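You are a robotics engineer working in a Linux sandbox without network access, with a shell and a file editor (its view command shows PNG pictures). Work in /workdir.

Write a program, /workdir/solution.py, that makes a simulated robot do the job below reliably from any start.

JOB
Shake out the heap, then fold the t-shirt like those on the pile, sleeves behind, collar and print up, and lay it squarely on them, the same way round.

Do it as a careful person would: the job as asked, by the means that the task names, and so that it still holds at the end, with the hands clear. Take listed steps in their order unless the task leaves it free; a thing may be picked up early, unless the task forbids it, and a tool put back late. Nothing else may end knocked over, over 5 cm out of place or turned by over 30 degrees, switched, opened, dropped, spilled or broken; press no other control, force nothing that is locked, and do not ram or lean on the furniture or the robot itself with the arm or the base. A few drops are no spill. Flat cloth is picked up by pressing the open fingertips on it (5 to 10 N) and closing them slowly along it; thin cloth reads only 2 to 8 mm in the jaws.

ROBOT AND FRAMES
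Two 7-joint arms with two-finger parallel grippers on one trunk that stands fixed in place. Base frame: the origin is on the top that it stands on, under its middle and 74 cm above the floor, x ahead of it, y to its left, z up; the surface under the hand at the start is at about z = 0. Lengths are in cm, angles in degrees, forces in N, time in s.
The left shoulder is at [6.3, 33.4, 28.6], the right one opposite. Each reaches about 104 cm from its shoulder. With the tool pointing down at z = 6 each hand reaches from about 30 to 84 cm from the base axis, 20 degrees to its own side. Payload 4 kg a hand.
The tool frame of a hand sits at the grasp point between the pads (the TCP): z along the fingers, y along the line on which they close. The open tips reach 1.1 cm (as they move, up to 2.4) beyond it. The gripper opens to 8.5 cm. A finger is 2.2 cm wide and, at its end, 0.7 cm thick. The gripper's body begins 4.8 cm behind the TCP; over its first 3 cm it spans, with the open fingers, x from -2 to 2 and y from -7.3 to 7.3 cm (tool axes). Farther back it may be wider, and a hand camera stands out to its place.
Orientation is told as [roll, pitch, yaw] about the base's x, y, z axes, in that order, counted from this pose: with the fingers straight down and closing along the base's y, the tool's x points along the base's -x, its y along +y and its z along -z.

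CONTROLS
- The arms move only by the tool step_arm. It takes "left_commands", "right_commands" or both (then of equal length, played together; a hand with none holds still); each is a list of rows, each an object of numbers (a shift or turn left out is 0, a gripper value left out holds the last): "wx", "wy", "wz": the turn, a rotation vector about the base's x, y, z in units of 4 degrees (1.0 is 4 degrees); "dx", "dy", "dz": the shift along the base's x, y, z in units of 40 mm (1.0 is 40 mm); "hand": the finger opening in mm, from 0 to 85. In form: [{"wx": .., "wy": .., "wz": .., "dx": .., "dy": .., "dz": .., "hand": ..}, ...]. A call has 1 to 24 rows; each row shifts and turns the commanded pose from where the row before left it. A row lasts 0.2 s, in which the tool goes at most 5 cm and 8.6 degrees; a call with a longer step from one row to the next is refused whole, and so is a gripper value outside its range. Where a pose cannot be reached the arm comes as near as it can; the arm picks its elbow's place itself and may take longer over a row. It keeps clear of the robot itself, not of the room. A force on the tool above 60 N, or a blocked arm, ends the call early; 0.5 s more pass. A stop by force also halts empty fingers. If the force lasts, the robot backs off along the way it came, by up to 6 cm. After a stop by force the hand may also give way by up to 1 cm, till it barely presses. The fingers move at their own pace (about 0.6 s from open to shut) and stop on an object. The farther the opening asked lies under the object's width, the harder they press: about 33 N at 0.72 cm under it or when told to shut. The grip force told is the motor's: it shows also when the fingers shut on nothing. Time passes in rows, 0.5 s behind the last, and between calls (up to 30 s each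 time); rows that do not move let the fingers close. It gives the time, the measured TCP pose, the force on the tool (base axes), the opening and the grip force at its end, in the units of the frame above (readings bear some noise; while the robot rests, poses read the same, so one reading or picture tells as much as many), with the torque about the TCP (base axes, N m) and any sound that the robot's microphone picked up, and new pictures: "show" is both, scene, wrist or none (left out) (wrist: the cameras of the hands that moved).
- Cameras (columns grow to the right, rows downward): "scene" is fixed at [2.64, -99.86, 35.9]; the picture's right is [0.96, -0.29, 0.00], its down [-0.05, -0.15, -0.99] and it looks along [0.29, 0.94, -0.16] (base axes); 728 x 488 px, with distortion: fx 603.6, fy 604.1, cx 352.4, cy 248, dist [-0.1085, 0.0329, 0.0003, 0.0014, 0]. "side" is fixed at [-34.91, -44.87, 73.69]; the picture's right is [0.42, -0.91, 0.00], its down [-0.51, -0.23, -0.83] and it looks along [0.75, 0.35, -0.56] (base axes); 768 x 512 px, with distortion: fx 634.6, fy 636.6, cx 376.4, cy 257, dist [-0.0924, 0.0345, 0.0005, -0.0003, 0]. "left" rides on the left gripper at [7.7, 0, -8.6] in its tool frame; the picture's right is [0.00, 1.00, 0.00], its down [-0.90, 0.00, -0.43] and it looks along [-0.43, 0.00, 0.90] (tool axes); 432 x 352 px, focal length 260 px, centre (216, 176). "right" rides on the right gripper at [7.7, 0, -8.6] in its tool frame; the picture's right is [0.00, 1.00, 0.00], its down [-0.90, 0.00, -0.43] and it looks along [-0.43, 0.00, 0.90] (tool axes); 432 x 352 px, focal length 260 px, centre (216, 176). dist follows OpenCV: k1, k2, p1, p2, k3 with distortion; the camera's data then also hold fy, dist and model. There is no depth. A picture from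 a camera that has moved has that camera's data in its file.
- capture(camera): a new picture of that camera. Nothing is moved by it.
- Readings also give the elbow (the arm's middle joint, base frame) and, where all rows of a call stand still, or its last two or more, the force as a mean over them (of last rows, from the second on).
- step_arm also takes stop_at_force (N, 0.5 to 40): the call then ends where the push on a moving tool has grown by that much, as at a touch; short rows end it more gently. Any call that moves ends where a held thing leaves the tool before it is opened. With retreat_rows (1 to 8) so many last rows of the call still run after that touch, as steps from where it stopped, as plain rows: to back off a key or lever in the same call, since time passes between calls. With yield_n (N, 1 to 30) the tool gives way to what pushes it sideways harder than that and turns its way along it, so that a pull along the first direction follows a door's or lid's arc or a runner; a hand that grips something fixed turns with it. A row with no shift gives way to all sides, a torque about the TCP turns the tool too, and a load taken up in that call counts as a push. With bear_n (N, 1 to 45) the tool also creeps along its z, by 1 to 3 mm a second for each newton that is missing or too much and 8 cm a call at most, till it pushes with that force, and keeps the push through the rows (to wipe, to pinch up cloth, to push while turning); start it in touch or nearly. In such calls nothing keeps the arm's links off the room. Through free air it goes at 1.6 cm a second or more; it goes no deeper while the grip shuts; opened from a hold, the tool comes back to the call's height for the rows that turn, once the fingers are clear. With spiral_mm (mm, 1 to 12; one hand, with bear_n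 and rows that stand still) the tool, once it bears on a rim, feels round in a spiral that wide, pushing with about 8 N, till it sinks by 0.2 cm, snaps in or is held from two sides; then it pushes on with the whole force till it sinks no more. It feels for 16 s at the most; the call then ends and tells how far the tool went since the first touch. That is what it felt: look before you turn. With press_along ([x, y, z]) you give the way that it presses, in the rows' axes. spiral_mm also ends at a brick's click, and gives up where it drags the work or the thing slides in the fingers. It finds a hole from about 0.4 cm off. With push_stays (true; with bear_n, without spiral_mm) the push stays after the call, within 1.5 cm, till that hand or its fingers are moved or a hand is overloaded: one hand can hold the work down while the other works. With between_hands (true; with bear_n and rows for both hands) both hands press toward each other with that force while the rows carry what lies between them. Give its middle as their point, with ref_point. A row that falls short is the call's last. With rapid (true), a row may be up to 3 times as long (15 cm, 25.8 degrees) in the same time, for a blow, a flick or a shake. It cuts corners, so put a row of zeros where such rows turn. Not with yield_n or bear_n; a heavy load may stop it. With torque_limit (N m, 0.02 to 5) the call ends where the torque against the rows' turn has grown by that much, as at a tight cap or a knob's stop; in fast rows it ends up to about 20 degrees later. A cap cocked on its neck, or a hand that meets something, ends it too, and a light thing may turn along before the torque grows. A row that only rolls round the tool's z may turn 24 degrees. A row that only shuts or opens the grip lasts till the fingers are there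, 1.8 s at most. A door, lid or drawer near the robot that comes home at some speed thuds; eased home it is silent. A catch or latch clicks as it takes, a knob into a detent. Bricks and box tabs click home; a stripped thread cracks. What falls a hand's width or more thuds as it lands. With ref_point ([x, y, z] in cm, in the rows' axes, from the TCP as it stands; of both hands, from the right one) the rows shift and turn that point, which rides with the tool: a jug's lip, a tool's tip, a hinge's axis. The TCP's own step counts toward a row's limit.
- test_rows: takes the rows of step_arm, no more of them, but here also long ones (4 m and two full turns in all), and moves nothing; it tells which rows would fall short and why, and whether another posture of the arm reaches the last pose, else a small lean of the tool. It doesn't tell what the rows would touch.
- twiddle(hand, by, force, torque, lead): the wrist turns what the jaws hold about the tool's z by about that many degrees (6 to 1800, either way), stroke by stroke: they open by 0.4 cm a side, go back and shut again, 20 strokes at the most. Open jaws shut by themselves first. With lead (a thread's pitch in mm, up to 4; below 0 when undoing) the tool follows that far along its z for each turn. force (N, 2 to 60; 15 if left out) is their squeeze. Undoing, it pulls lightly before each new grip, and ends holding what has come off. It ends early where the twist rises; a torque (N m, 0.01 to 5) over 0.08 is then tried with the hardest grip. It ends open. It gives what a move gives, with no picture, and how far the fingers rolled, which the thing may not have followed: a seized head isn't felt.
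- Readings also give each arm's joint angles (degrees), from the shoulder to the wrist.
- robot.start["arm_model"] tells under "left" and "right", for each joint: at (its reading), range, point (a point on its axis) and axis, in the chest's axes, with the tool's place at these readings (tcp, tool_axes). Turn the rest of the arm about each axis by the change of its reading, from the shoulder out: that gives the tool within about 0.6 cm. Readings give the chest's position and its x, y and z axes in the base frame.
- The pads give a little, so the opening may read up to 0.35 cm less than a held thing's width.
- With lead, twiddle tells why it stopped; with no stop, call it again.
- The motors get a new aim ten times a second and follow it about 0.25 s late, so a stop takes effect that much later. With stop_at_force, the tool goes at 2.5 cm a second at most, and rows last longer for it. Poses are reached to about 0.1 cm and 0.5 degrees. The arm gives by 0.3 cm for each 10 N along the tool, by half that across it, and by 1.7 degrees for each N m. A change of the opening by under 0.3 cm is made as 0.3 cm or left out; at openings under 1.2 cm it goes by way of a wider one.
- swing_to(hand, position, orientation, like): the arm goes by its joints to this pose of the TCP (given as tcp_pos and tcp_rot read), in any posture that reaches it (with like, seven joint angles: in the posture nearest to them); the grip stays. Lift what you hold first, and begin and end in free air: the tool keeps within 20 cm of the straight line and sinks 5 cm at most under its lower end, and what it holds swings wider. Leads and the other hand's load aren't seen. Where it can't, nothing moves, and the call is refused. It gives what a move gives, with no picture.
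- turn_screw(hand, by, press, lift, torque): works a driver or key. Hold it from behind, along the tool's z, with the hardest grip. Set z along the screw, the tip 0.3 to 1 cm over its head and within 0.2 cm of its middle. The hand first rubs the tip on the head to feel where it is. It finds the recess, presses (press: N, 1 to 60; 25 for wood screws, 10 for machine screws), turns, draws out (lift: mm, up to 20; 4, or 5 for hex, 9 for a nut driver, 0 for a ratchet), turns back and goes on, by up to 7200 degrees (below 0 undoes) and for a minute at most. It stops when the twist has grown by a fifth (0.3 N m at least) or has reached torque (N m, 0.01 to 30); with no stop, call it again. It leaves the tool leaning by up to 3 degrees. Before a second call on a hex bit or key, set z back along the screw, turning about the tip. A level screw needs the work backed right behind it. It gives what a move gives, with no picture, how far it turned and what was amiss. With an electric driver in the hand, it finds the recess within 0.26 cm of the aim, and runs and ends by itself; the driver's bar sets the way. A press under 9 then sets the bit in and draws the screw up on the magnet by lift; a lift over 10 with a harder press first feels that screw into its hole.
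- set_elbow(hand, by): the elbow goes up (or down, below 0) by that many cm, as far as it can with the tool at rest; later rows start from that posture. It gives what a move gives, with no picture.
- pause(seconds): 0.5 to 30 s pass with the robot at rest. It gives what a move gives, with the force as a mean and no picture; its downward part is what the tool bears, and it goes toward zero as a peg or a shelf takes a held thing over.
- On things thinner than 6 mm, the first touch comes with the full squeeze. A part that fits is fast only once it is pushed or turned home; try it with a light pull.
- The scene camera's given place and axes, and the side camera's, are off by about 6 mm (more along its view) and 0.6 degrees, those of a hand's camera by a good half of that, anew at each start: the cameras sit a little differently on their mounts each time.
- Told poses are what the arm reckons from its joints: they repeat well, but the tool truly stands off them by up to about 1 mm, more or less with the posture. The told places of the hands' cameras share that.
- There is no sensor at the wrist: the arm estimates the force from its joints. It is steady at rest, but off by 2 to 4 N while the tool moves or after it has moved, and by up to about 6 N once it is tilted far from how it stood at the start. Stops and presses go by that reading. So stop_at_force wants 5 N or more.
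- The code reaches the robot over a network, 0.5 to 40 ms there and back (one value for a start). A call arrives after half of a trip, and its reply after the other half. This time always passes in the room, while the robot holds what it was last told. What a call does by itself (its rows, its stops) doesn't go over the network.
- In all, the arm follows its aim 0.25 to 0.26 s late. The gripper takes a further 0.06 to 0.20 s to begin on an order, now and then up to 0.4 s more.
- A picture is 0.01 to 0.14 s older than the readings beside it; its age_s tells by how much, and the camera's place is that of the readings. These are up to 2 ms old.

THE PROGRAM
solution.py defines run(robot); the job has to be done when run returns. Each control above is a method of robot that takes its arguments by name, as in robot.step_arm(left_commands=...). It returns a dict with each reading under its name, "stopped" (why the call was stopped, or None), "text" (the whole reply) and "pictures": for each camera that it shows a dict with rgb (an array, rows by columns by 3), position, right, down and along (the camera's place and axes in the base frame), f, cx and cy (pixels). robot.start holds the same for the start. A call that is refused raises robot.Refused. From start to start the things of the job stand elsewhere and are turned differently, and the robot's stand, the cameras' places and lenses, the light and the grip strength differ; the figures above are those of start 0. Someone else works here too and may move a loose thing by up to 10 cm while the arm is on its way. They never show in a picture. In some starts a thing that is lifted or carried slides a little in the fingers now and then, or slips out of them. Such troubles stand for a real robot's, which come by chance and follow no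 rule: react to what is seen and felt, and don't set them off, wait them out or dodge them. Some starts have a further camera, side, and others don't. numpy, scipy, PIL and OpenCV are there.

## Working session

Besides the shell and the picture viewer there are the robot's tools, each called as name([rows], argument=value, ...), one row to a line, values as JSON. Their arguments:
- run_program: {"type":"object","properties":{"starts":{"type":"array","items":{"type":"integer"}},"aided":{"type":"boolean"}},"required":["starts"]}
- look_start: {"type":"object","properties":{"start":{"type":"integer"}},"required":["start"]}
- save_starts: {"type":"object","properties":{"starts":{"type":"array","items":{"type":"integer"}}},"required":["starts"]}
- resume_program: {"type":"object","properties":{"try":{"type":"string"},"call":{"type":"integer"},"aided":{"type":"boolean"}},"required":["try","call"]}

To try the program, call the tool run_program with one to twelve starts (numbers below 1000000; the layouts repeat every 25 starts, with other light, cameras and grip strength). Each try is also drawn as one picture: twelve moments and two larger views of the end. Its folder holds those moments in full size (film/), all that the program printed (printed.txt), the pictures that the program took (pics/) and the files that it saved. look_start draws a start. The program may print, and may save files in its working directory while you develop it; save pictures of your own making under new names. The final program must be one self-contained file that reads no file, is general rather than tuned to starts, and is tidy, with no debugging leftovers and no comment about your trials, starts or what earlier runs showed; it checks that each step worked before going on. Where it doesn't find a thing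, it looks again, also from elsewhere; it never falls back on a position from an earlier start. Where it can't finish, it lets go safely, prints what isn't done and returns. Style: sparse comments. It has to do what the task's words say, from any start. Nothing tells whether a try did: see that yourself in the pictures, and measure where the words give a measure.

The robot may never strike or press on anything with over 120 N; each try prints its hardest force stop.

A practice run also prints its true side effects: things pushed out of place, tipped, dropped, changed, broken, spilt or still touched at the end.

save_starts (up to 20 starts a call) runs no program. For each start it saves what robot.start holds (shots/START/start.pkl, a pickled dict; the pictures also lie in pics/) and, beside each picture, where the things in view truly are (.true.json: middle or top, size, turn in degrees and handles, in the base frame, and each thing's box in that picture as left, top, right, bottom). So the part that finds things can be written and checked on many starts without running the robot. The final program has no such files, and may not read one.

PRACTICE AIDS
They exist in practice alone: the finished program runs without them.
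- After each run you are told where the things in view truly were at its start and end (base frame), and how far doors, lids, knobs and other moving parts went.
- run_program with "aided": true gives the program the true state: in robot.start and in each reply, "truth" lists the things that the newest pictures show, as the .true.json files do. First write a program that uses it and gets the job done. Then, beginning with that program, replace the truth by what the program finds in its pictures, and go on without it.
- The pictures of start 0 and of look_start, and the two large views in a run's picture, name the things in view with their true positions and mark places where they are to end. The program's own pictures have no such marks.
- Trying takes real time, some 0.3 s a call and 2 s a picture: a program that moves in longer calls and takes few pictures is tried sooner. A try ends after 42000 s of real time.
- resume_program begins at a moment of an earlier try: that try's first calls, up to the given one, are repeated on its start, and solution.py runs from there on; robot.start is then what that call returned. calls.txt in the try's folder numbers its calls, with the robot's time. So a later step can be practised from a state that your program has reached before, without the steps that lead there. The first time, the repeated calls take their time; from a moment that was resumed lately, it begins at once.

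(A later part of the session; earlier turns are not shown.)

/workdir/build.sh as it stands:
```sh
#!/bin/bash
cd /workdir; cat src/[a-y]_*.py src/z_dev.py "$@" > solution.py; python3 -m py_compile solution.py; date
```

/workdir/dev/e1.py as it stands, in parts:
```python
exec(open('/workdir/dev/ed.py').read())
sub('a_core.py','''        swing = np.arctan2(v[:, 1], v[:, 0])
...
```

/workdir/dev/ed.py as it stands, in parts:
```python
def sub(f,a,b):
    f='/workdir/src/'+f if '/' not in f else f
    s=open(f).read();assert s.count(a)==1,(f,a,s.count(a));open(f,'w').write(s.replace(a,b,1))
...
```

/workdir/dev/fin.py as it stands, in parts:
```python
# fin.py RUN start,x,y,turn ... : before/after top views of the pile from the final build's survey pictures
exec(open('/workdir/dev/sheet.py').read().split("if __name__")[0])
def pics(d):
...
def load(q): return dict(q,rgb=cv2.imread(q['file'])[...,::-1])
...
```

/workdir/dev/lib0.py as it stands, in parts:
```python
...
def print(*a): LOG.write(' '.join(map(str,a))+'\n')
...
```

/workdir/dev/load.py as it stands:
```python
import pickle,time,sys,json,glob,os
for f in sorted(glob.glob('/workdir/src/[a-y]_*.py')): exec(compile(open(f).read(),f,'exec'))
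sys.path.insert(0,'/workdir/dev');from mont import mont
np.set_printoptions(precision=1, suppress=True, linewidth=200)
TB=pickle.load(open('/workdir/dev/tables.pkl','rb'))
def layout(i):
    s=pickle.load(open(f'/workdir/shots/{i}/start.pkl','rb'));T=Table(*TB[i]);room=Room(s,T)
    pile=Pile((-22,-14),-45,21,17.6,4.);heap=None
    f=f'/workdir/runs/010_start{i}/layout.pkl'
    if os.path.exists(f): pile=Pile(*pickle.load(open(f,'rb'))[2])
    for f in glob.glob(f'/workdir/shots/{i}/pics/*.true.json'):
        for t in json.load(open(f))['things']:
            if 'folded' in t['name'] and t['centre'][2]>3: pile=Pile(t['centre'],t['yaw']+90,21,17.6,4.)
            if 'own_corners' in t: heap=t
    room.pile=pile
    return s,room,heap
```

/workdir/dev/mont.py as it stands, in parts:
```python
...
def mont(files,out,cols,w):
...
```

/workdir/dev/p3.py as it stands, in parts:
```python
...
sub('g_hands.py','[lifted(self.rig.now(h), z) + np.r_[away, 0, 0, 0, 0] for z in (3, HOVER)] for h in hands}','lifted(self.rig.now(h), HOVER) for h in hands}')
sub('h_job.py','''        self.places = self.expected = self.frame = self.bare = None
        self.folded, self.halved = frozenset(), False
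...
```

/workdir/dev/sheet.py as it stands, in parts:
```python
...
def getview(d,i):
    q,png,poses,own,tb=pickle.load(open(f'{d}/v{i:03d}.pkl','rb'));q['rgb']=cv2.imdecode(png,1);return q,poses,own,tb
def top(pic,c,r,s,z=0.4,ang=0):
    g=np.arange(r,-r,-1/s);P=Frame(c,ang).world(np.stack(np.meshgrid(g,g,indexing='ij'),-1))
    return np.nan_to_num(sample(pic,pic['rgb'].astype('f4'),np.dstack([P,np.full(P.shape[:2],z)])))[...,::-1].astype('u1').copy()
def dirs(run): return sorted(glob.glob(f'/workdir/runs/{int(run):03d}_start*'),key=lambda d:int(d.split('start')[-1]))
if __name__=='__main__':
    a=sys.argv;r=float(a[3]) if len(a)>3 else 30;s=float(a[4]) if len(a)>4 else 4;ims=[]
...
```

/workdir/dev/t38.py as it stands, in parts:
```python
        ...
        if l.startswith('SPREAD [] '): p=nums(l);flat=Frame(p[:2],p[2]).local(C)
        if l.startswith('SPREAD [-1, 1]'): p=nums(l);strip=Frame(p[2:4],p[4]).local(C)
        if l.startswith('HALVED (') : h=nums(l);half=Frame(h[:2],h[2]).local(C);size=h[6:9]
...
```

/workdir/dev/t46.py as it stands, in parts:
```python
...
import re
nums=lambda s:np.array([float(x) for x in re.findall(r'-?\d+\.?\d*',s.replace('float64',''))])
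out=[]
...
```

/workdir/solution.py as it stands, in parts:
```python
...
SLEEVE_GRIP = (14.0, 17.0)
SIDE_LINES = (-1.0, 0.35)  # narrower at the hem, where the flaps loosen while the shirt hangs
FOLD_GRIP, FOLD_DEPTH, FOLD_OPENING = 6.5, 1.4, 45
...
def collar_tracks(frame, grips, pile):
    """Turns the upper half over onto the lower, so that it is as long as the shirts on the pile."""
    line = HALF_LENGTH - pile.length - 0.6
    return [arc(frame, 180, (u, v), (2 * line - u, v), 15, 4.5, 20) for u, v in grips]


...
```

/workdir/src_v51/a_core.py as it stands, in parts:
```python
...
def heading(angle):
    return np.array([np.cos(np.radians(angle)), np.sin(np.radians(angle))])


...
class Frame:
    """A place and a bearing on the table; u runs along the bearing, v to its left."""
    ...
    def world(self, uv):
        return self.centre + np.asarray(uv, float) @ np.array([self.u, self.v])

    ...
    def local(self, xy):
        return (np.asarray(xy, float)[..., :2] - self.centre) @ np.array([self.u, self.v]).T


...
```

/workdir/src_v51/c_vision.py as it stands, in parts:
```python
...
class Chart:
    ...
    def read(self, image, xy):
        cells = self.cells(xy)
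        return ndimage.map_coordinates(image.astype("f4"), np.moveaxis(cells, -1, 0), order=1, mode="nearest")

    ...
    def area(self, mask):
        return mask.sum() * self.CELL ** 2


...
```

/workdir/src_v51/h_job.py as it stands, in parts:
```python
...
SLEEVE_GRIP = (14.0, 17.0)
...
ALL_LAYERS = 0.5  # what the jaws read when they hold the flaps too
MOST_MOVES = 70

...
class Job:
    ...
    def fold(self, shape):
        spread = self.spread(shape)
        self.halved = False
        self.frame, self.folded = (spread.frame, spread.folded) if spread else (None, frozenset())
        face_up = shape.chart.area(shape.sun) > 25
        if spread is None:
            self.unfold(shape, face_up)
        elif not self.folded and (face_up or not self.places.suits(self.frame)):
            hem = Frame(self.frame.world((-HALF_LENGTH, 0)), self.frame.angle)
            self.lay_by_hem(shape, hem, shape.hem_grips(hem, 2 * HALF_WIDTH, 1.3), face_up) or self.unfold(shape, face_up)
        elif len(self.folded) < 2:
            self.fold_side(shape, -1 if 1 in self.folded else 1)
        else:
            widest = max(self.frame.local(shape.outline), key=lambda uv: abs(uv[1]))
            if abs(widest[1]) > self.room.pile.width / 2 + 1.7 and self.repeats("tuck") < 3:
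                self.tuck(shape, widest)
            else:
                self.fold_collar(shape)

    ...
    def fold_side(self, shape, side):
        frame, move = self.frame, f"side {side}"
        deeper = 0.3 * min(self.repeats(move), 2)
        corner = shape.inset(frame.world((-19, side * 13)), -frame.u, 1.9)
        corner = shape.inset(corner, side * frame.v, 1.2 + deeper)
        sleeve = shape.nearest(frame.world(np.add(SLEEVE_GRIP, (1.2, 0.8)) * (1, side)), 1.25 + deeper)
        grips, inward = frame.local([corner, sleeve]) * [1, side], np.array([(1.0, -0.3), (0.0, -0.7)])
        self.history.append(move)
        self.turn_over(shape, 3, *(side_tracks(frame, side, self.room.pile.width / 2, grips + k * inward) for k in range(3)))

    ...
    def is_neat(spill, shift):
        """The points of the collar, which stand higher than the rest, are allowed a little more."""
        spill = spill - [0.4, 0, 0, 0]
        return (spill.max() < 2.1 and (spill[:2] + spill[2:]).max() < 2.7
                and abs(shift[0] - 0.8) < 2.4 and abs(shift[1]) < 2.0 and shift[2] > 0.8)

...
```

View /workdir/dev/a.png

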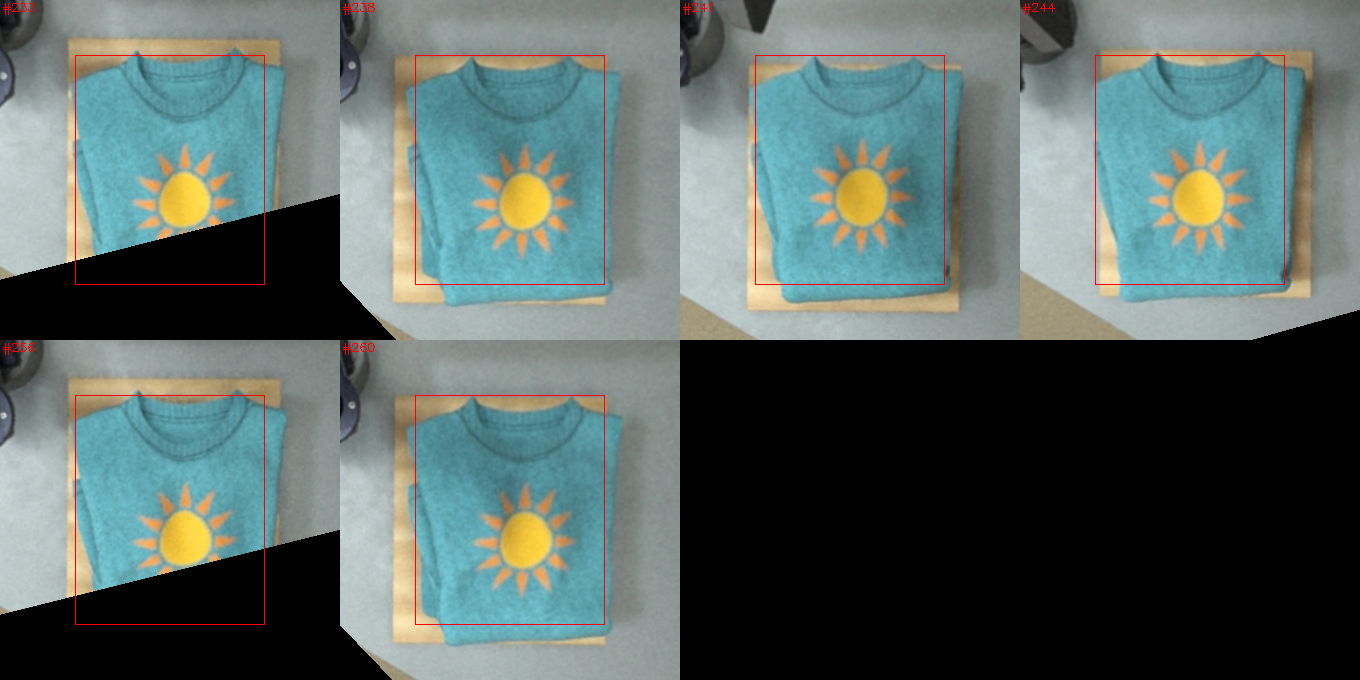

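```bash
cd /workdir; cat > dev/t_len.py <<'E'
import re,glob,numpy as np
np.set_printoptions(precision=2,suppress=True,linewidth=200)
num=lambda s:[float(x) for x in re.findall(r'-?\d+\.?\d*',s)]
rows=[]
for f in sorted(glob.glob('/workdir/runs/0[45]*_start*/log.txt')):
    src=open(f.replace('log.txt','solution.py')).read()
    if 'pile.length - 0.6' not in src or 'SIDE_LINES = (-1.0, 0.35)' not in src: continue
    pile=h=None
    for l in open(f):
        if l.startswith('PILE'): pile=num(l)
        if l.startswith('SPREAD [-1, 1]'): sp=l
        if l.startswith('HALVED') and 'None' not in l: h=num(l)[-5:]+pile[3:5]+[pile[0]<0]
        if l.startswith('SURVEY') and h and 'inf' not in l:
            s=num(l);rows.append([int(f.split('/')[3][:3]),int(f.split('start')[1].split('/')[0].split('_')[0])]+h+s[:11]);h=None
R=np.array(rows);print(len(R))
names='run start L W fill su sv pL pW C o0 o1 o2 o3 du dv dz b0 b1 b2 b3'.split();D=dict(zip(names,R.T))
D['sf']=D['L']/2+D['su'];D['exL']=D['o0']+D['o2'];D['exW']=D['o1']+D['o3'];D['bL']=D['b0']+D['b2'];D['bW']=D['b1']+D['b3']
for k in 'L W sf pL pW bL bW o0 o1 o2 o3 exL exW du dv dz'.split(): print(k,np.percentile(D[k],[0,5,25,50,75,95,100]),'C',D[k][D['C']>0].mean().round(2),'AB',D[k][D['C']==0].mean().round(2))
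for a,b in(('sf','pL'),('exL','sf'),('exL','pL'),('exL','L'),('exW','pW'),('exW','W'),('W','pW'),('pL','bL'),('du','sf'),('o2','sf')): print(a,b,np.corrcoef(D[a],D[b])[0,1].round(2),np.polyfit(D[b],D[a],1))
E
python3 dev/t_len.py; grep -n "def read_pile" -A40 src/c_vision.py
```

```text
245:def read_pile(views, table, near):
246-    """Measures a folded shirt with its print up, or gives None."""
247-    sun = locate_sun(views, table, near)
248-    if sun is None:
249-        return None
250-    chart = Chart(views, table, sun[2] - 0.4)
251-    tops = [b for b in chart.blobs(ndimage.binary_fill_holes(chart.cloth), 200) if chart.read(b, sun[None])[0] > 0.5]
252-    if not tops or chart.area(chart.unseen_rim(tops[0])) > 4:
253-        return None
254-    top = ndimage.binary_opening(tops[0], iterations=4)
255-    box, (length, width) = box_of(chart.xy[top], bearing(chart.middle(top) - sun[:2]))
256-    if not (15 < width < 26 and 18 < length < 30 and chart.area(top) > 0.8 * length * width):
257-        return None
258-    # The box misses the rounded sides and the points of the collar.
259-    return Pile(box.world([0.45, 0]), box.angle, length + 1.1, width + 0.8, sun[2] + 0.5)Traceback (most recent call last):
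  File "/workdir/dev/t_len.py", line 12, in <module>
    if l.startswith('HALVED') and 'None' not in l: h=num(l)[-5:]+pile[3:5]+[pile[0]<0]
                                                                 ~~~~^^^^^
TypeError: 'NoneType' object is not subscriptable
```

```bash
cd /workdir; cmp solution.py final_v51.py && echo same; sed -i "s/and 'None' not in l: h=/and 'None' not in l and pile: h=/" dev/t_len.py; python3 dev/t_len.py
```

```text
same
82
L [19.4  20.33 21.73 22.15 22.68 23.49 23.9 ] C 22.27 AB 21.94
W [15.5  16.3  16.73 17.3  18.38 19.9  20.9 ] C 17.61 AB 17.72
sf [ 6.7   6.95  7.75  8.28  8.75  9.55 10.5 ] C 8.48 AB 8.09
pL [19.8 22.  22.2 22.3 22.4 22.6 23.1] C 22.36 AB 22.17
pW [18.2  18.3  18.4  18.5  18.5  18.79 19.4 ] C 18.5 AB 18.48
bL [21.2 21.6 22.  22.2 22.4 22.9 23.3] C 22.31 AB 22.1
bW [16.4  17.51 18.1  18.2  18.3  18.7  18.9 ] C 18.16 AB 18.16
o0 [-1.8  -0.1   0.03  0.35  0.88  1.9   7.2 ] C 1.06 AB 0.29
o1 [-0.5  -0.1   0.1   0.5   0.9   1.69  2.5 ] C 0.68 AB 0.46
o2 [-0.3 -0.1  0.   0.4  0.7  1.4  2.7] C 0.39 AB 0.55
o3 [-0.3  -0.1   0.03  0.5   1.3   2.19  3.  ] C 0.76 AB 0.74
exL [-0.2   0.1   0.5   0.9   1.2   2.59  8.5 ] C 1.45 AB 0.84
exW [-0.1   0.01  0.7   1.3   1.8   2.99  4.  ] C 1.45 AB 1.2
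du [-2.1  -0.49  0.4   1.    1.58  2.2   4.8 ] C 1.1 AB 0.76
dv [-2.8 -1.7 -0.7 -0.2  0.4  1.1  2.3] C -0.05 AB -0.35
dz [0.   2.52 3.4  3.6  3.8  4.2  4.6 ] C 3.34 AB 3.6
sf pL 0.39 [ 0.82 -9.94]
exL sf 0.54 [ 0.89 -6.2 ]
exL pL 0.25 [  0.87 -18.15]
exL L 0.33 [  0.51 -10.18]
exW pW 0.2 [  1.03 -17.74]
exW W 0.51 [ 0.37 -5.23]
W pW 0.09 [0.61 6.45]
pL bL 0.11 [ 0.1  20.08]
du sf 0.35 [ 0.44 -2.73]
o2 sf 0.35 [ 0.24 -1.55]
```

```bash
cd /workdir; cat > dev/t_pre.py <<'E'
exec(open('/workdir/dev/sheet.py').read().split("if __name__")[0])
import re
num=lambda s:[float(x) for x in re.findall(r'-?\d+\.?\d*',s)]
ims=[]
for d in dirs(sys.argv[1]):
    pre=None
    for l in open(d+'/log.txt'):
        if l.startswith('LOOK'): n=int(l.split()[1])
        if l.startswith('SPREAD [-1, 1]'): f=num(l)[2:5];pre=n
        if l.startswith('HALVED') and pre is not None:
            F=Frame(f[:2],f[2]);row=[]
            for k,c,z in ((pre,10,1.),(n,-11,1.5)):
                i=pickle.load(open(f'{d}/look_{k}.pkl','rb'))[0];im=top(getview(d,i)[0],F.world((c,0)),14,7,z,F.angle)
                im=np.clip(im*(215/max(np.percentile(im[60:140,60:140],97),1)),0,255).astype('u1')
                if k==pre:
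                    for w in pickle.load(open(f'{d}/move_{k}.pkl','rb'))[1].values():
                        e=heading(w[0,3]+90)*1.75;cv2.polylines(im,[((14-(F.local([w[0,:2]-e,w[0,:2]+e])-[c,0])[:,::-1])*7).astype('i4')],False,(255,255,255),1)
                row.append(im)
            im=np.vstack(row);cv2.putText(im,f"{d.split('start')[-1]}:{n} {num(l)[-3]:.0f}",(2,12),0,.45,(0,0,255),1);ims.append((num(l)[-3],im));pre=None
mont([i for _,i in sorted(ims,key=lambda x:x[0])],'/workdir/dev/a.png',8,196)
E
python3 dev/t_pre.py 50
```

```text
(no output)
```

View /workdir/dev/a.png

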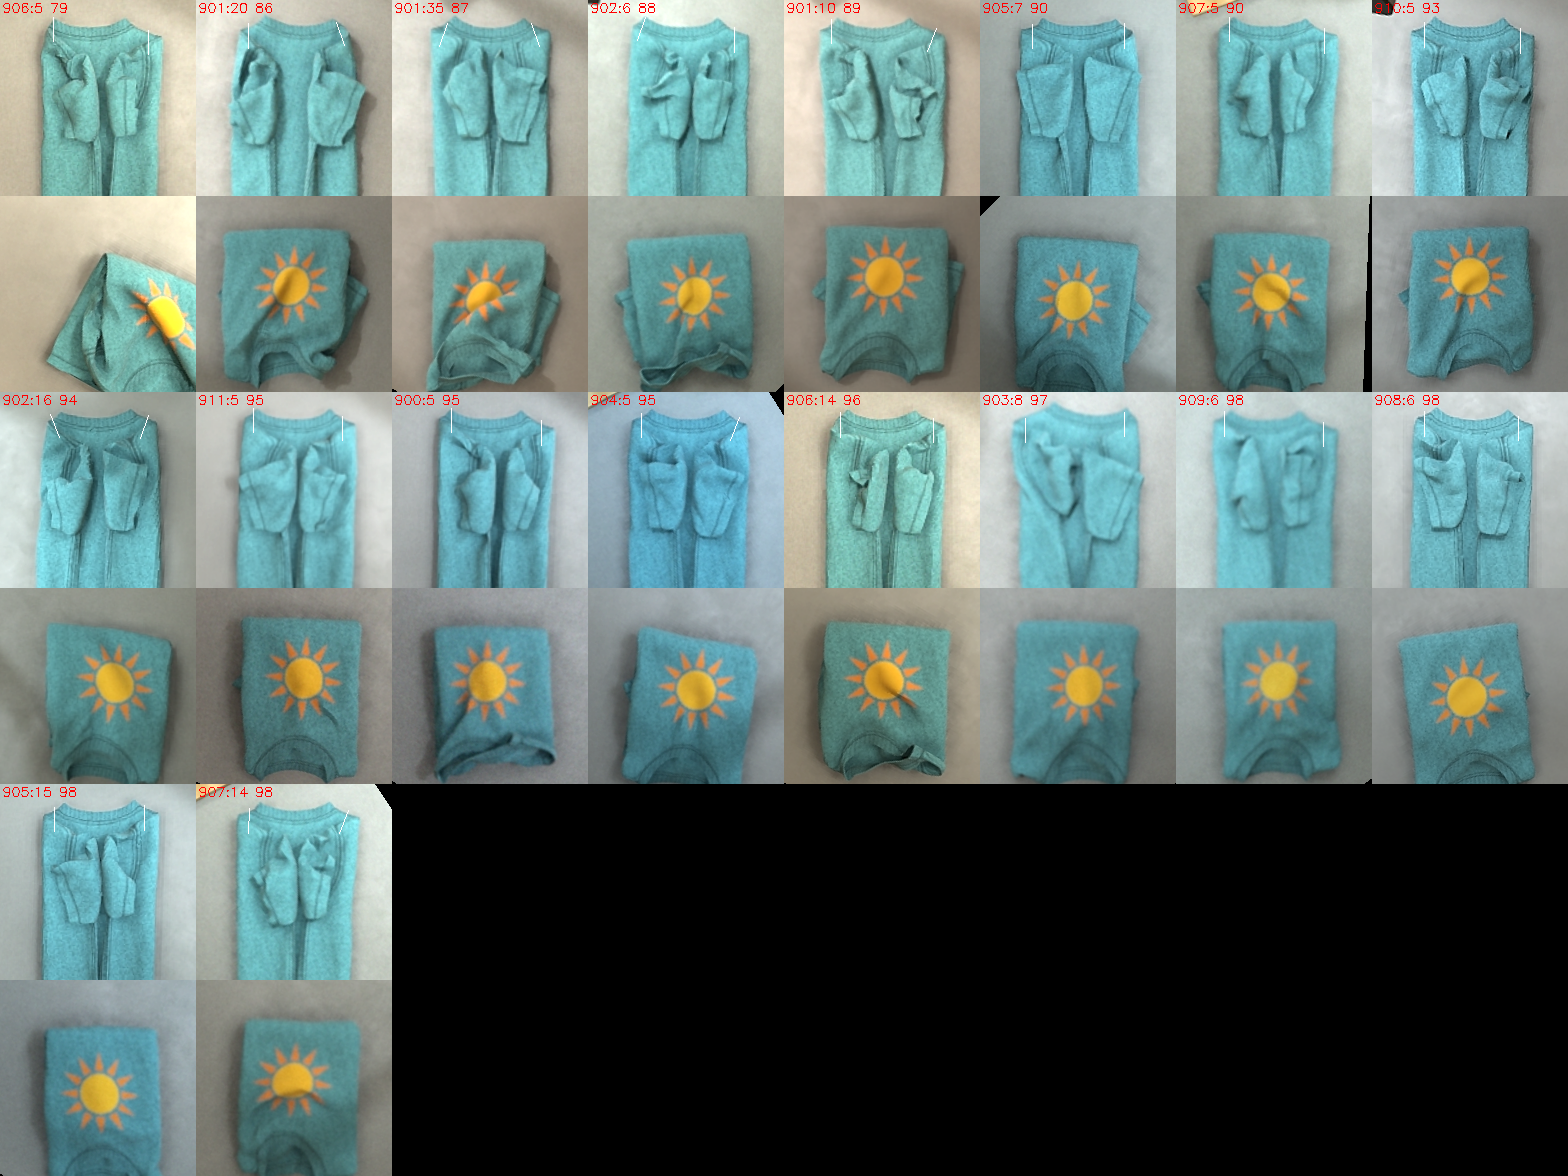

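```bash
cd /workdir; cat > /tmp/e.py <<'E'
exec(open('/workdir/dev/ed.py').read())
sub('h_job.py','np.add(SLEEVE_GRIP, (1.2, 0.8))','np.add(SLEEVE_GRIP, (0.4, 2.0))')
sub('h_job.py','np.array([(1.0, -0.3), (0.0, -0.7)])','np.array([(0.7, -0.2), (0.3, -0.8)])')
sub('h_job.py','grips + k * inward) for k in range(3)','grips + k * inward) for k in range(4)')
sub('h_job.py','pile.length - 0.6','pile.length - 0.2')
sub('h_job.py','face_up = shape.chart.area(shape.sun) > 25','face_up = shape.chart.area(shape.sun) > (8 if spread else 25)')
sub('h_job.py','MOST_MOVES = 70','MOST_MOVES = 100')
sub('h_job.py','(spill[:2] + spill[2:]).max() < 2.7','(spill[:2] + spill[2:]).max() < 2.5')
E
python3 /tmp/e.py; for r in 44 45 46 47 48 49 50; do python3 dev/story.py $r 2>/dev/null; done | tr '|' '\n' | grep '/s[0-9]* S\[' | sed 's/.*\/s\([0-9]*\) S\(\[[^]]*\]\).*/\1\2/' | sort -n | tr '\n' ' '; echo; echo "MOST_MOVES = 10" > dev/m10.py; ./build.sh dev/m10.py; (python3 dev/fake.py 1 | tail -2 | cut -c1-200;python3 dev/fake.py 10 | tail -2 | cut -c1-200) & (python3 dev/fake.py 24 | tail -2 | cut -c1-200); wait
```

```text
35[] 36[] 36[] 36[] 38[] 38[] 38[] 47[] 
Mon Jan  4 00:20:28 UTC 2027
HISTORY ['tips', 'hem', 'side 1', 'side -1', 'half', 'stack']
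1 131s
HISTORY ['tips', 'hem', 'side 1', 'side -1', 'half', 'stack']
10 171s
HISTORY ['tips', 'hem', 'side 1', 'side -1', 'half', 'stack']
24 313s
```

run_program(starts=[924,926,927,930,931,932,935,938,943,945,947,951])

```text
start 924: the program ran to its end; ended at 548 s after 269 calls; force stops 0; side effects: none; picture: runs/052_start924/film.png
truly, at the start (base frame, cm): rumpled teal t-shirt middle [13.0, 17.8, 3.2], its own corners (two of the hem, then the upper outer ends) [[9.5, 24.9, 0.1], [13.0, 18.5, 0.1], [5.8, 9.4, 0.1], [17.9, 25.8, 0.1]], the middle of its top edge [14.2, 9.1, 0.5], 21% lying open
truly, at the end (base frame, cm): rumpled teal t-shirt middle [-20.3, -10.2, 6.1], its own corners (two of the hem, then the upper outer ends) [[-15.7, -13.7, 5.5], [-18.5, -16.5, 4.9], [-21.3, -16.0, 5.8], [-11.8, -12.0, 4.8]], the middle of its top edge [-12.9, -20.3, 4.8], 28% lying open; folded teal t-shirt middle [-19.4, -12.2, 3.6], turned -146.0 degrees; folded teal t-shirt middle [-19.5, -12.1, 1.5], turned -149.0 degrees; shirt board middle [-19.3, -11.8, 0.3], turned -147.0 degrees

start 926: the program ran to its end; ended at 645 s after 305 calls; force stops 0; side effects: none; picture: runs/052_start926/film.png
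truly, at the start (base frame, cm): rumpled teal t-shirt middle [1.0, -16.6, 3.2], its own corners (two of the hem, then the upper outer ends) [[-3.3, -23.3, 0.1], [0.3, -17.0, 0.1], [11.9, -18.4, 0.1], [-8.5, -16.5, 0.1]], the middle of its top edge [7.8, -11.1, 0.5], 20% lying open; folded teal t-shirt middle [28.1, -40.4, 3.6], turned -51.0 degrees; folded teal t-shirt middle [28.1, -40.7, 1.5], turned -53.0 degrees; shirt board middle [27.7, -40.3, 0.3], turned -52.0 degrees
truly, at the end (base frame, cm): rumpled teal t-shirt middle [26.5, -41.4, 6.4], its own corners (two of the hem, then the upper outer ends) [[32.5, -35.9, 6.6], [33.2, -39.2, 5.4], [31.2, -44.7, 6.5], [24.6, -31.9, 6.2]], the middle of its top edge [36.2, -35.4, 4.8], 27% lying open; folded teal t-shirt middle [28.1, -40.4, 3.6], turned -51.0 degrees; folded teal t-shirt middle [28.1, -40.7, 1.5], turned -54.0 degrees; shirt board middle [27.7, -40.3, 0.3], turned -52.0 degrees

start 927: the program ran to its end; ended at 545 s after 255 calls; force stops 0; side effects: none; picture: runs/052_start927/film.png
truly, at the start (base frame, cm): rumpled teal t-shirt middle [13.8, 12.1, 3.2], its own corners (two of the hem, then the upper outer ends) [[9.0, 18.5, 0.1], [13.7, 12.9, 0.1], [8.3, 2.6, 0.1], [17.2, 21.0, 0.1]], the middle of its top edge [16.6, 3.9, 0.5], 21% lying open
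truly, at the end (base frame, cm): rumpled teal t-shirt middle [-23.6, -11.9, 6.1], its own corners (two of the hem, then the upper outer ends) [[-14.8, -12.8, 5.9], [-16.2, -17.2, 5.5], [-25.0, -18.1, 5.7], [-17.0, -7.0, 6.5]], the middle of its top edge [-14.4, -17.1, 4.8], 27% lying open; folded teal t-shirt middle [-23.2, -12.2, 3.6], turned -111.0 degrees; folded teal t-shirt middle [-23.4, -11.9, 1.5], turned -113.0 degrees; shirt board middle [-23.4, -11.8, 0.3], turned -112.0 degrees

start 930: the program ran to its end; ended at 431 s after 200 calls; force stops 0; side effects: none; picture: runs/052_start930/film.png
truly, at the start (base frame, cm): rumpled teal t-shirt middle [16.9, -5.3, 3.2], its own corners (two of the hem, then the upper outer ends) [[9.1, -6.8, 0.1], [16.2, -5.1, 0.1], [23.0, -14.6, 0.1], [10.5, 1.6, 0.1]], the middle of its top edge [25.5, -6.6, 0.5], 21% lying open; folded teal t-shirt middle [17.4, -57.1, 3.6], turned -77.0 degrees; folded teal t-shirt middle [17.3, -56.1, 1.5], turned -80.0 degrees; shirt board middle [17.0, -56.8, 0.3], turned -79.0 degrees
truly, at the end (base frame, cm): rumpled teal t-shirt middle [15.7, -57.1, 6.2], its own corners (two of the hem, then the upper outer ends) [[21.9, -55.5, 6.6], [21.8, -56.7, 5.5], [22.0, -61.6, 6.6], [18.7, -53.4, 6.4]], the middle of its top edge [27.4, -55.2, 4.8], 27% lying open; folded teal t-shirt middle [17.4, -57.1, 3.6], turned -77.0 degrees; folded teal t-shirt middle [17.3, -56.1, 1.5], turned -80.0 degrees; shirt board middle [17.0, -56.8, 0.3], turned -79.0 degrees

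start 931: the program ran to its end; ended at 419 s after 195 calls; force stops 0; side effects: none; picture: runs/052_start931/film.png
truly, at the start (base frame, cm): rumpled teal t-shirt middle [17.0, -13.3, 3.2], its own corners (two of the hem, then the upper outer ends) [[9.1, -13.4, 0.1], [16.4, -12.9, 0.1], [21.6, -23.4, 0.1], [11.8, -5.4, 0.1]], the middle of its top edge [25.3, -15.9, 0.5], 21% lying open; folded teal t-shirt middle [16.0, -56.3, 3.6], turned -103.0 degrees; folded teal t-shirt middle [15.9, -56.2, 1.5], turned -106.0 degrees; shirt board middle [15.8, -56.0, 0.3], turned -105.0 degrees
truly, at the end (base frame, cm): rumpled teal t-shirt middle [14.9, -56.5, 6.1], its own corners (two of the hem, then the upper outer ends) [[24.3, -58.7, 5.8], [23.0, -61.0, 5.9], [12.1, -63.1, 6.3], [19.2, -52.6, 6.3]], the middle of its top edge [24.6, -60.2, 6.0], 26% lying open; folded teal t-shirt middle [16.0, -56.3, 3.6], turned -103.0 degrees; folded teal t-shirt middle [15.9, -56.2, 1.5], turned -106.0 degrees; shirt board middle [15.8, -56.0, 0.3], turned -105.0 degrees

start 932: the program ran to its end; ended at 464 s after 209 calls; force stops 0; side effects: none; picture: runs/052_start932/film.png
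truly, at the start (base frame, cm): rumpled teal t-shirt middle [17.3, -19.1, 3.2], its own corners (two of the hem, then the upper outer ends) [[10.1, -22.4, 0.1], [16.6, -19.0, 0.1], [25.5, -26.5, 0.1], [9.4, -13.9, 0.1]], the middle of its top edge [26.0, -18.2, 0.5], 21% lying open; folded teal t-shirt middle [36.3, -40.8, 3.6], turned -67.0 degrees; folded teal t-shirt middle [35.6, -40.4, 1.5], turned -69.0 degrees; shirt board middle [35.9, -40.6, 0.3], turned -68.0 degrees
truly, at the end (base frame, cm): rumpled teal t-shirt middle [34.5, -4.0, 0.4], its own corners (two of the hem, then the upper outer ends) [[24.7, 20.9, 1.0], [53.9, 13.4, 0.5], [51.2, -20.9, 1.5], [13.2, -6.1, 0.1]], the middle of its top edge [30.1, -23.5, 0.2], 93% lying open
Not done: the shirt is not folded and on the pile.

start 935: the program ran to its end; ended at 539 s after 254 calls; force stops 0; side effects: none; picture: runs/052_start935/film.png
truly, at the start (base frame, cm): rumpled teal t-shirt middle [2.1, -14.9, 3.2], its own corners (two of the hem, then the upper outer ends) [[-4.2, -19.7, 0.1], [1.4, -15.0, 0.1], [11.8, -20.3, 0.1], [-6.7, -11.6, 0.1]], the middle of its top edge [10.4, -12.1, 0.5], 21% lying open; folded teal t-shirt middle [26.5, -41.4, 3.6], turned -37.0 degrees; folded teal t-shirt middle [26.0, -40.9, 1.5], turned -40.0 degrees; shirt board middle [26.1, -41.5, 0.3], turned -39.0 degrees
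truly, at the end (base frame, cm): rumpled teal t-shirt middle [39.6, -9.0, 0.4], its own corners (two of the hem, then the upper outer ends) [[46.6, -34.3, 0.2], [19.2, -25.7, 1.1], [19.5, 6.5, 0.7], [61.8, -5.5, 1.2]], the middle of its top edge [44.0, 8.9, 0.2], 94% lying open; folded teal t-shirt middle [26.7, -41.3, 3.6], turned -37.0 degrees; folded teal t-shirt middle [26.1, -40.7, 1.5], turned -40.0 degrees; shirt board middle [26.2, -41.3, 0.3], turned -38.0 degrees
Not done: the shirt is not folded and on the pile.

start 938: the program ran to its end; ended at 412 s after 189 calls; force stops 0; side effects: none; picture: runs/052_start938/film.png
truly, at the start (base frame, cm): rumpled teal t-shirt middle [13.9, -9.2, 3.2], its own corners (two of the hem, then the upper outer ends) [[9.2, -15.6, 0.1], [13.2, -9.5, 0.1], [24.7, -11.7, 0.1], [4.5, -8.6, 0.1]], the middle of its top edge [21.0, -4.2, 0.5], 21% lying open; folded teal t-shirt middle [37.0, -39.0, 3.6], turned -43.0 degrees; folded teal t-shirt middle [36.6, -38.8, 1.5], turned -46.0 degrees; shirt board middle [36.6, -39.0, 0.3], turned -45.0 degrees
truly, at the end (base frame, cm): rumpled teal t-shirt middle [36.0, -40.3, 6.2], its own corners (two of the hem, then the upper outer ends) [[41.7, -35.5, 6.8], [41.5, -35.6, 5.7], [38.4, -42.8, 6.7], [36.6, -34.8, 6.7]], the middle of its top edge [45.0, -33.0, 4.8], 26% lying open; folded teal t-shirt middle [37.0, -39.0, 3.6], turned -43.0 degrees; folded teal t-shirt middle [36.6, -38.8, 1.5], turned -46.0 degrees; shirt board middle [36.6, -39.0, 0.3], turned -45.0 degrees

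start 943: the program ran to its end; ended at 423 s after 198 calls; force stops 0; side effects: none; picture: runs/052_start943/film.png
truly, at the start (base frame, cm): rumpled teal t-shirt middle [22.3, 16.2, 3.2], its own corners (two of the hem, then the upper outer ends) [[15.9, 20.9, 0.1], [22.0, 16.9, 0.1], [19.8, 5.5, 0.1], [23.0, 25.7, 0.1]], the middle of its top edge [27.3, 9.1, 0.5], 21% lying open
truly, at the end (base frame, cm): rumpled teal t-shirt middle [-19.5, -13.6, 6.1], its own corners (two of the hem, then the upper outer ends) [[-12.1, -13.9, 5.5], [-12.6, -16.7, 6.0], [-17.9, -17.3, 5.8], [-14.0, -8.7, 6.2]], the middle of its top edge [-8.9, -18.4, 4.8], 29% lying open; folded teal t-shirt middle [-17.7, -14.9, 3.6], turned -111.0 degrees; folded teal t-shirt middle [-17.7, -14.5, 1.5], turned -114.0 degrees; shirt board middle [-17.8, -14.5, 0.3], turned -113.0 degrees

start 945: the program ran to its end; ended at 441 s after 208 calls; force stops 0; side effects: none; picture: runs/052_start945/film.png
truly, at the start (base frame, cm): rumpled teal t-shirt middle [14.2, 4.9, 3.2], its own corners (two of the hem, then the upper outer ends) [[7.6, 9.3, 0.1], [13.8, 5.6, 0.1], [12.1, -6.0, 0.1], [14.5, 14.3, 0.1]], the middle of its top edge [19.4, -2.1, 0.5], 20% lying open
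truly, at the end (base frame, cm): rumpled teal t-shirt middle [-20.5, -15.4, 6.0], its own corners (two of the hem, then the upper outer ends) [[-16.9, -23.6, 6.3], [-18.7, -24.9, 6.3], [-24.6, -19.5, 6.2], [-13.2, -10.8, 5.1]], the middle of its top edge [-15.9, -25.2, 4.8], 26% lying open; folded teal t-shirt middle [-19.6, -16.9, 3.6], turned -157.0 degrees; folded teal t-shirt middle [-19.2, -16.2, 1.5], turned -159.0 degrees; shirt board middle [-19.4, -16.5, 0.3], turned -158.0 degrees

start 947: the program ran to its end; ended at 508 s after 229 calls; force stops 0; side effects: none; picture: runs/052_start947/film.png
truly, at the start (base frame, cm): rumpled teal t-shirt middle [14.9, 5.9, 3.2], its own corners (two of the hem, then the upper outer ends) [[9.2, 11.5, 0.1], [14.7, 6.6, 0.1], [10.9, -4.4, 0.1], [16.9, 15.2, 0.1]], the middle of its top edge [18.8, -1.8, 0.5], 21% lying open
truly, at the end (base frame, cm): rumpled teal t-shirt middle [30.5, 18.9, 1.3], its own corners (two of the hem, then the upper outer ends) [[43.3, 17.8, 1.6], [28.4, 5.0, 0.7], [12.3, 20.6, 1.1], [39.9, 28.5, 0.1]], the middle of its top edge [24.3, 34.5, 1.4], 45% lying open
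Not done: the shirt is not folded and on the pile.

start 951: the program ran to its end; ended at 369 s after 183 calls; force stops 0; side effects: none; picture: runs/052_start951/film.png
truly, at the start (base frame, cm): rumpled teal t-shirt middle [1.0, -16.6, 3.2], its own corners (two of the hem, then the upper outer ends) [[-3.3, -23.3, 0.1], [0.3, -17.0, 0.1], [11.9, -18.4, 0.1], [-8.5, -16.5, 0.1]], the middle of its top edge [7.8, -11.1, 0.5], 20% lying open; folded teal t-shirt middle [28.1, -40.4, 3.6], turned -51.0 degrees; folded teal t-shirt middle [28.1, -40.7, 1.5], turned -53.0 degrees; shirt board middle [27.7, -40.3, 0.3], turned -52.0 degrees
truly, at the end (base frame, cm): rumpled teal t-shirt middle [26.7, -41.1, 6.1], its own corners (two of the hem, then the upper outer ends) [[32.4, -34.9, 5.7], [33.4, -36.4, 5.9], [31.3, -44.2, 6.6], [24.5, -36.7, 6.2]], the middle of its top edge [35.9, -36.1, 4.8], 26% lying open; folded teal t-shirt middle [28.1, -40.4, 3.6], turned -51.0 degrees; folded teal t-shirt middle [28.1, -40.7, 1.5], turned -53.0 degrees; shirt board middle [27.7, -40.3, 0.3], turned -52.0 degrees
```

```bash
cd /workdir; python3 dev/story.py 52 | cut -c1-620; python3 dev/t_pre.py 52
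```

```text
924 |0:A312 F37,12,120 tips |1:A907/s4 F37,12,120 hem |2:A1453 S[] side1 |3:A1138 S[1] side-1 |4:A714 S[-1,1] half |5:A377/s40 stack stack stack stack stack stack stack w0.65/0.65 !no free way for arms !no free way for arms over [ 0.9 0.6 1.3 -0. ] shift [1.4 0. 3.7]  NEAT True
926 |0:A297 F25,0,270 tips !no room for arms |1:A359/s35 F28,3,225 tips |2:A782 F28,0,285 hem !no room for arms |3:A276 F25,0,270 tips |4:A1086/s58 F37,-6,150 hem |5:A1391 S[] F37,-6,150 hem |6:A1365 S[] side1 |7:A1098 S[1] side-1 |8:A651 S[-1,1] half |9:A376/s41 stack w0.64/0.7 w0.64 over [0.2 0. 0.2 1.6] shift [ 0.4 -0.1 4.1]  NEAT True
927 |0:A309 draw |1:A426 F37,15,120 tips |2:A916/s7 F37,15,120 hem |3:A1427 S[] side1 |4:A1081 S[1] side-1 |5:A711 S[-1,1] half |6:A321/s37 stack stack w0.67/0.64 w0.56 over [0.7 0.3 0. 0.4] shift [ 1.3 -0.3 5. ]  NEAT True
930 |0:A300 draw |1:A411 F37,-9,240 tips |2:A951/s16 F37,-9,240 hem |3:A1385 S[] side1 |4:A1057 S[1] side-1 |5:A685 S[-1,1] half |6:A360/s39 stack w0.59/0.64 over [0.5 0.4 0.6 0.3] shift [ 1.2 -0.  3.8]  NEAT True
931 |0:A290 F37,-9,240 tips |1:A957/s16 F37,-9,240 hem |2:A1390 S[] side1 |3:A1005 S[1] side-1 |4:A702 S[-1,1] half |5:A360/s41 stack w0.63/0.81 over [0. 1.1 0. 0.9] shift [-0.1 -1.1 3.1]  NEAT True
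932 |0:A304 F34,-3,255 tips |1:A938/s6 F34,-3,255 hem |2:A1433 S[] side1 |3:A1065 S[1] side-1 |4:A720 S[-1,1] half |5:A337/s39 F37,-6,165 tips |6:A787/s22 F37,-6,165 hem |7:A995/s29 F34,-3,255 tips |8:A452 F37,-6,165 tips |9:A1350/s42 S[] F34,-3,255 hem
935 |0:A300 F37,-9,150 tips |1:A968/s15 F37,-9,150 hem |2:A1331 S[] side1 |3:A1012 S[1] side-1 |4:A658 S[-1,1] half |5:A358/s42 stack w0.72/0.65 over [0. 1.2 1.3 2.5] shift [-1.5 0.5 3.7]  NEAT False off |6:A433/s18 F37,-9,150 tips |7:A701 F37,-9,150 hem |8:A802 F37,-9,150 hem
938 |0:A301 F28,0,285 tips |1:A1013/s4 F28,0,285 hem |2:A1428 S[] side1 |3:A1046 S[1] side-1 |4:A680 S[-1,1] half |5:A351/s42 stack w0.72/0.68 over [0.2 0.4 0.8 0.4] shift [ 0.6 -0.4 3.9]  NEAT True
943 |0:A310 F37,9,120 tips |1:A955/s14 F37,9,120 hem |2:A1450 S[] side1 |3:A1103 S[1] side-1 |4:A739 S[-1,1] half |5:A381/s38 stack w0.76/0.64 w0.64 over [-0.1 0.7 1.2 -0. ] shift [ 0.7 -0.2 4.2]  NEAT True
945 |0:A292 F34,12,135 tips |1:A912/s14 F34,9,120 hem |2:A1430 S[] side1 |3:A1122 S[1] side-1 |4:A689 S[-1,1] half |5:A354/s41 stack w0.73/0.59 over [-0.  0.  0.2 0.6] shift [0.5 0.4 3.5]  NEAT True
947 |0:A299 draw |1:A418/s4 F34,9,120 tips |2:A893/s23 F37,9,120 hem |3:A1373 S[] side1 |4:A1114 S[1] side-1 |5:A691 S[-1,1] half !left hand holds too little cloth |6:A658 S[-1,1] half |7:A358/s33 F34,9,120 tips |8:A580/s18 F34,9,120 tips |9:A532/s33 F37,9,120 hem
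951 |0:A299 F37,-6,150 tips |1:A957/s14 F37,-6,150 hem |2:A1385 S[] side1 |3:A1059 S[1] side-1 |4:A715 S[-1,1] half |5:A350/s37 stack w0.81/0.63 w0.72 over [0. 0. 0.1 0.8] shift [ 0.6 -0.4 3.4]  NEAT True
```

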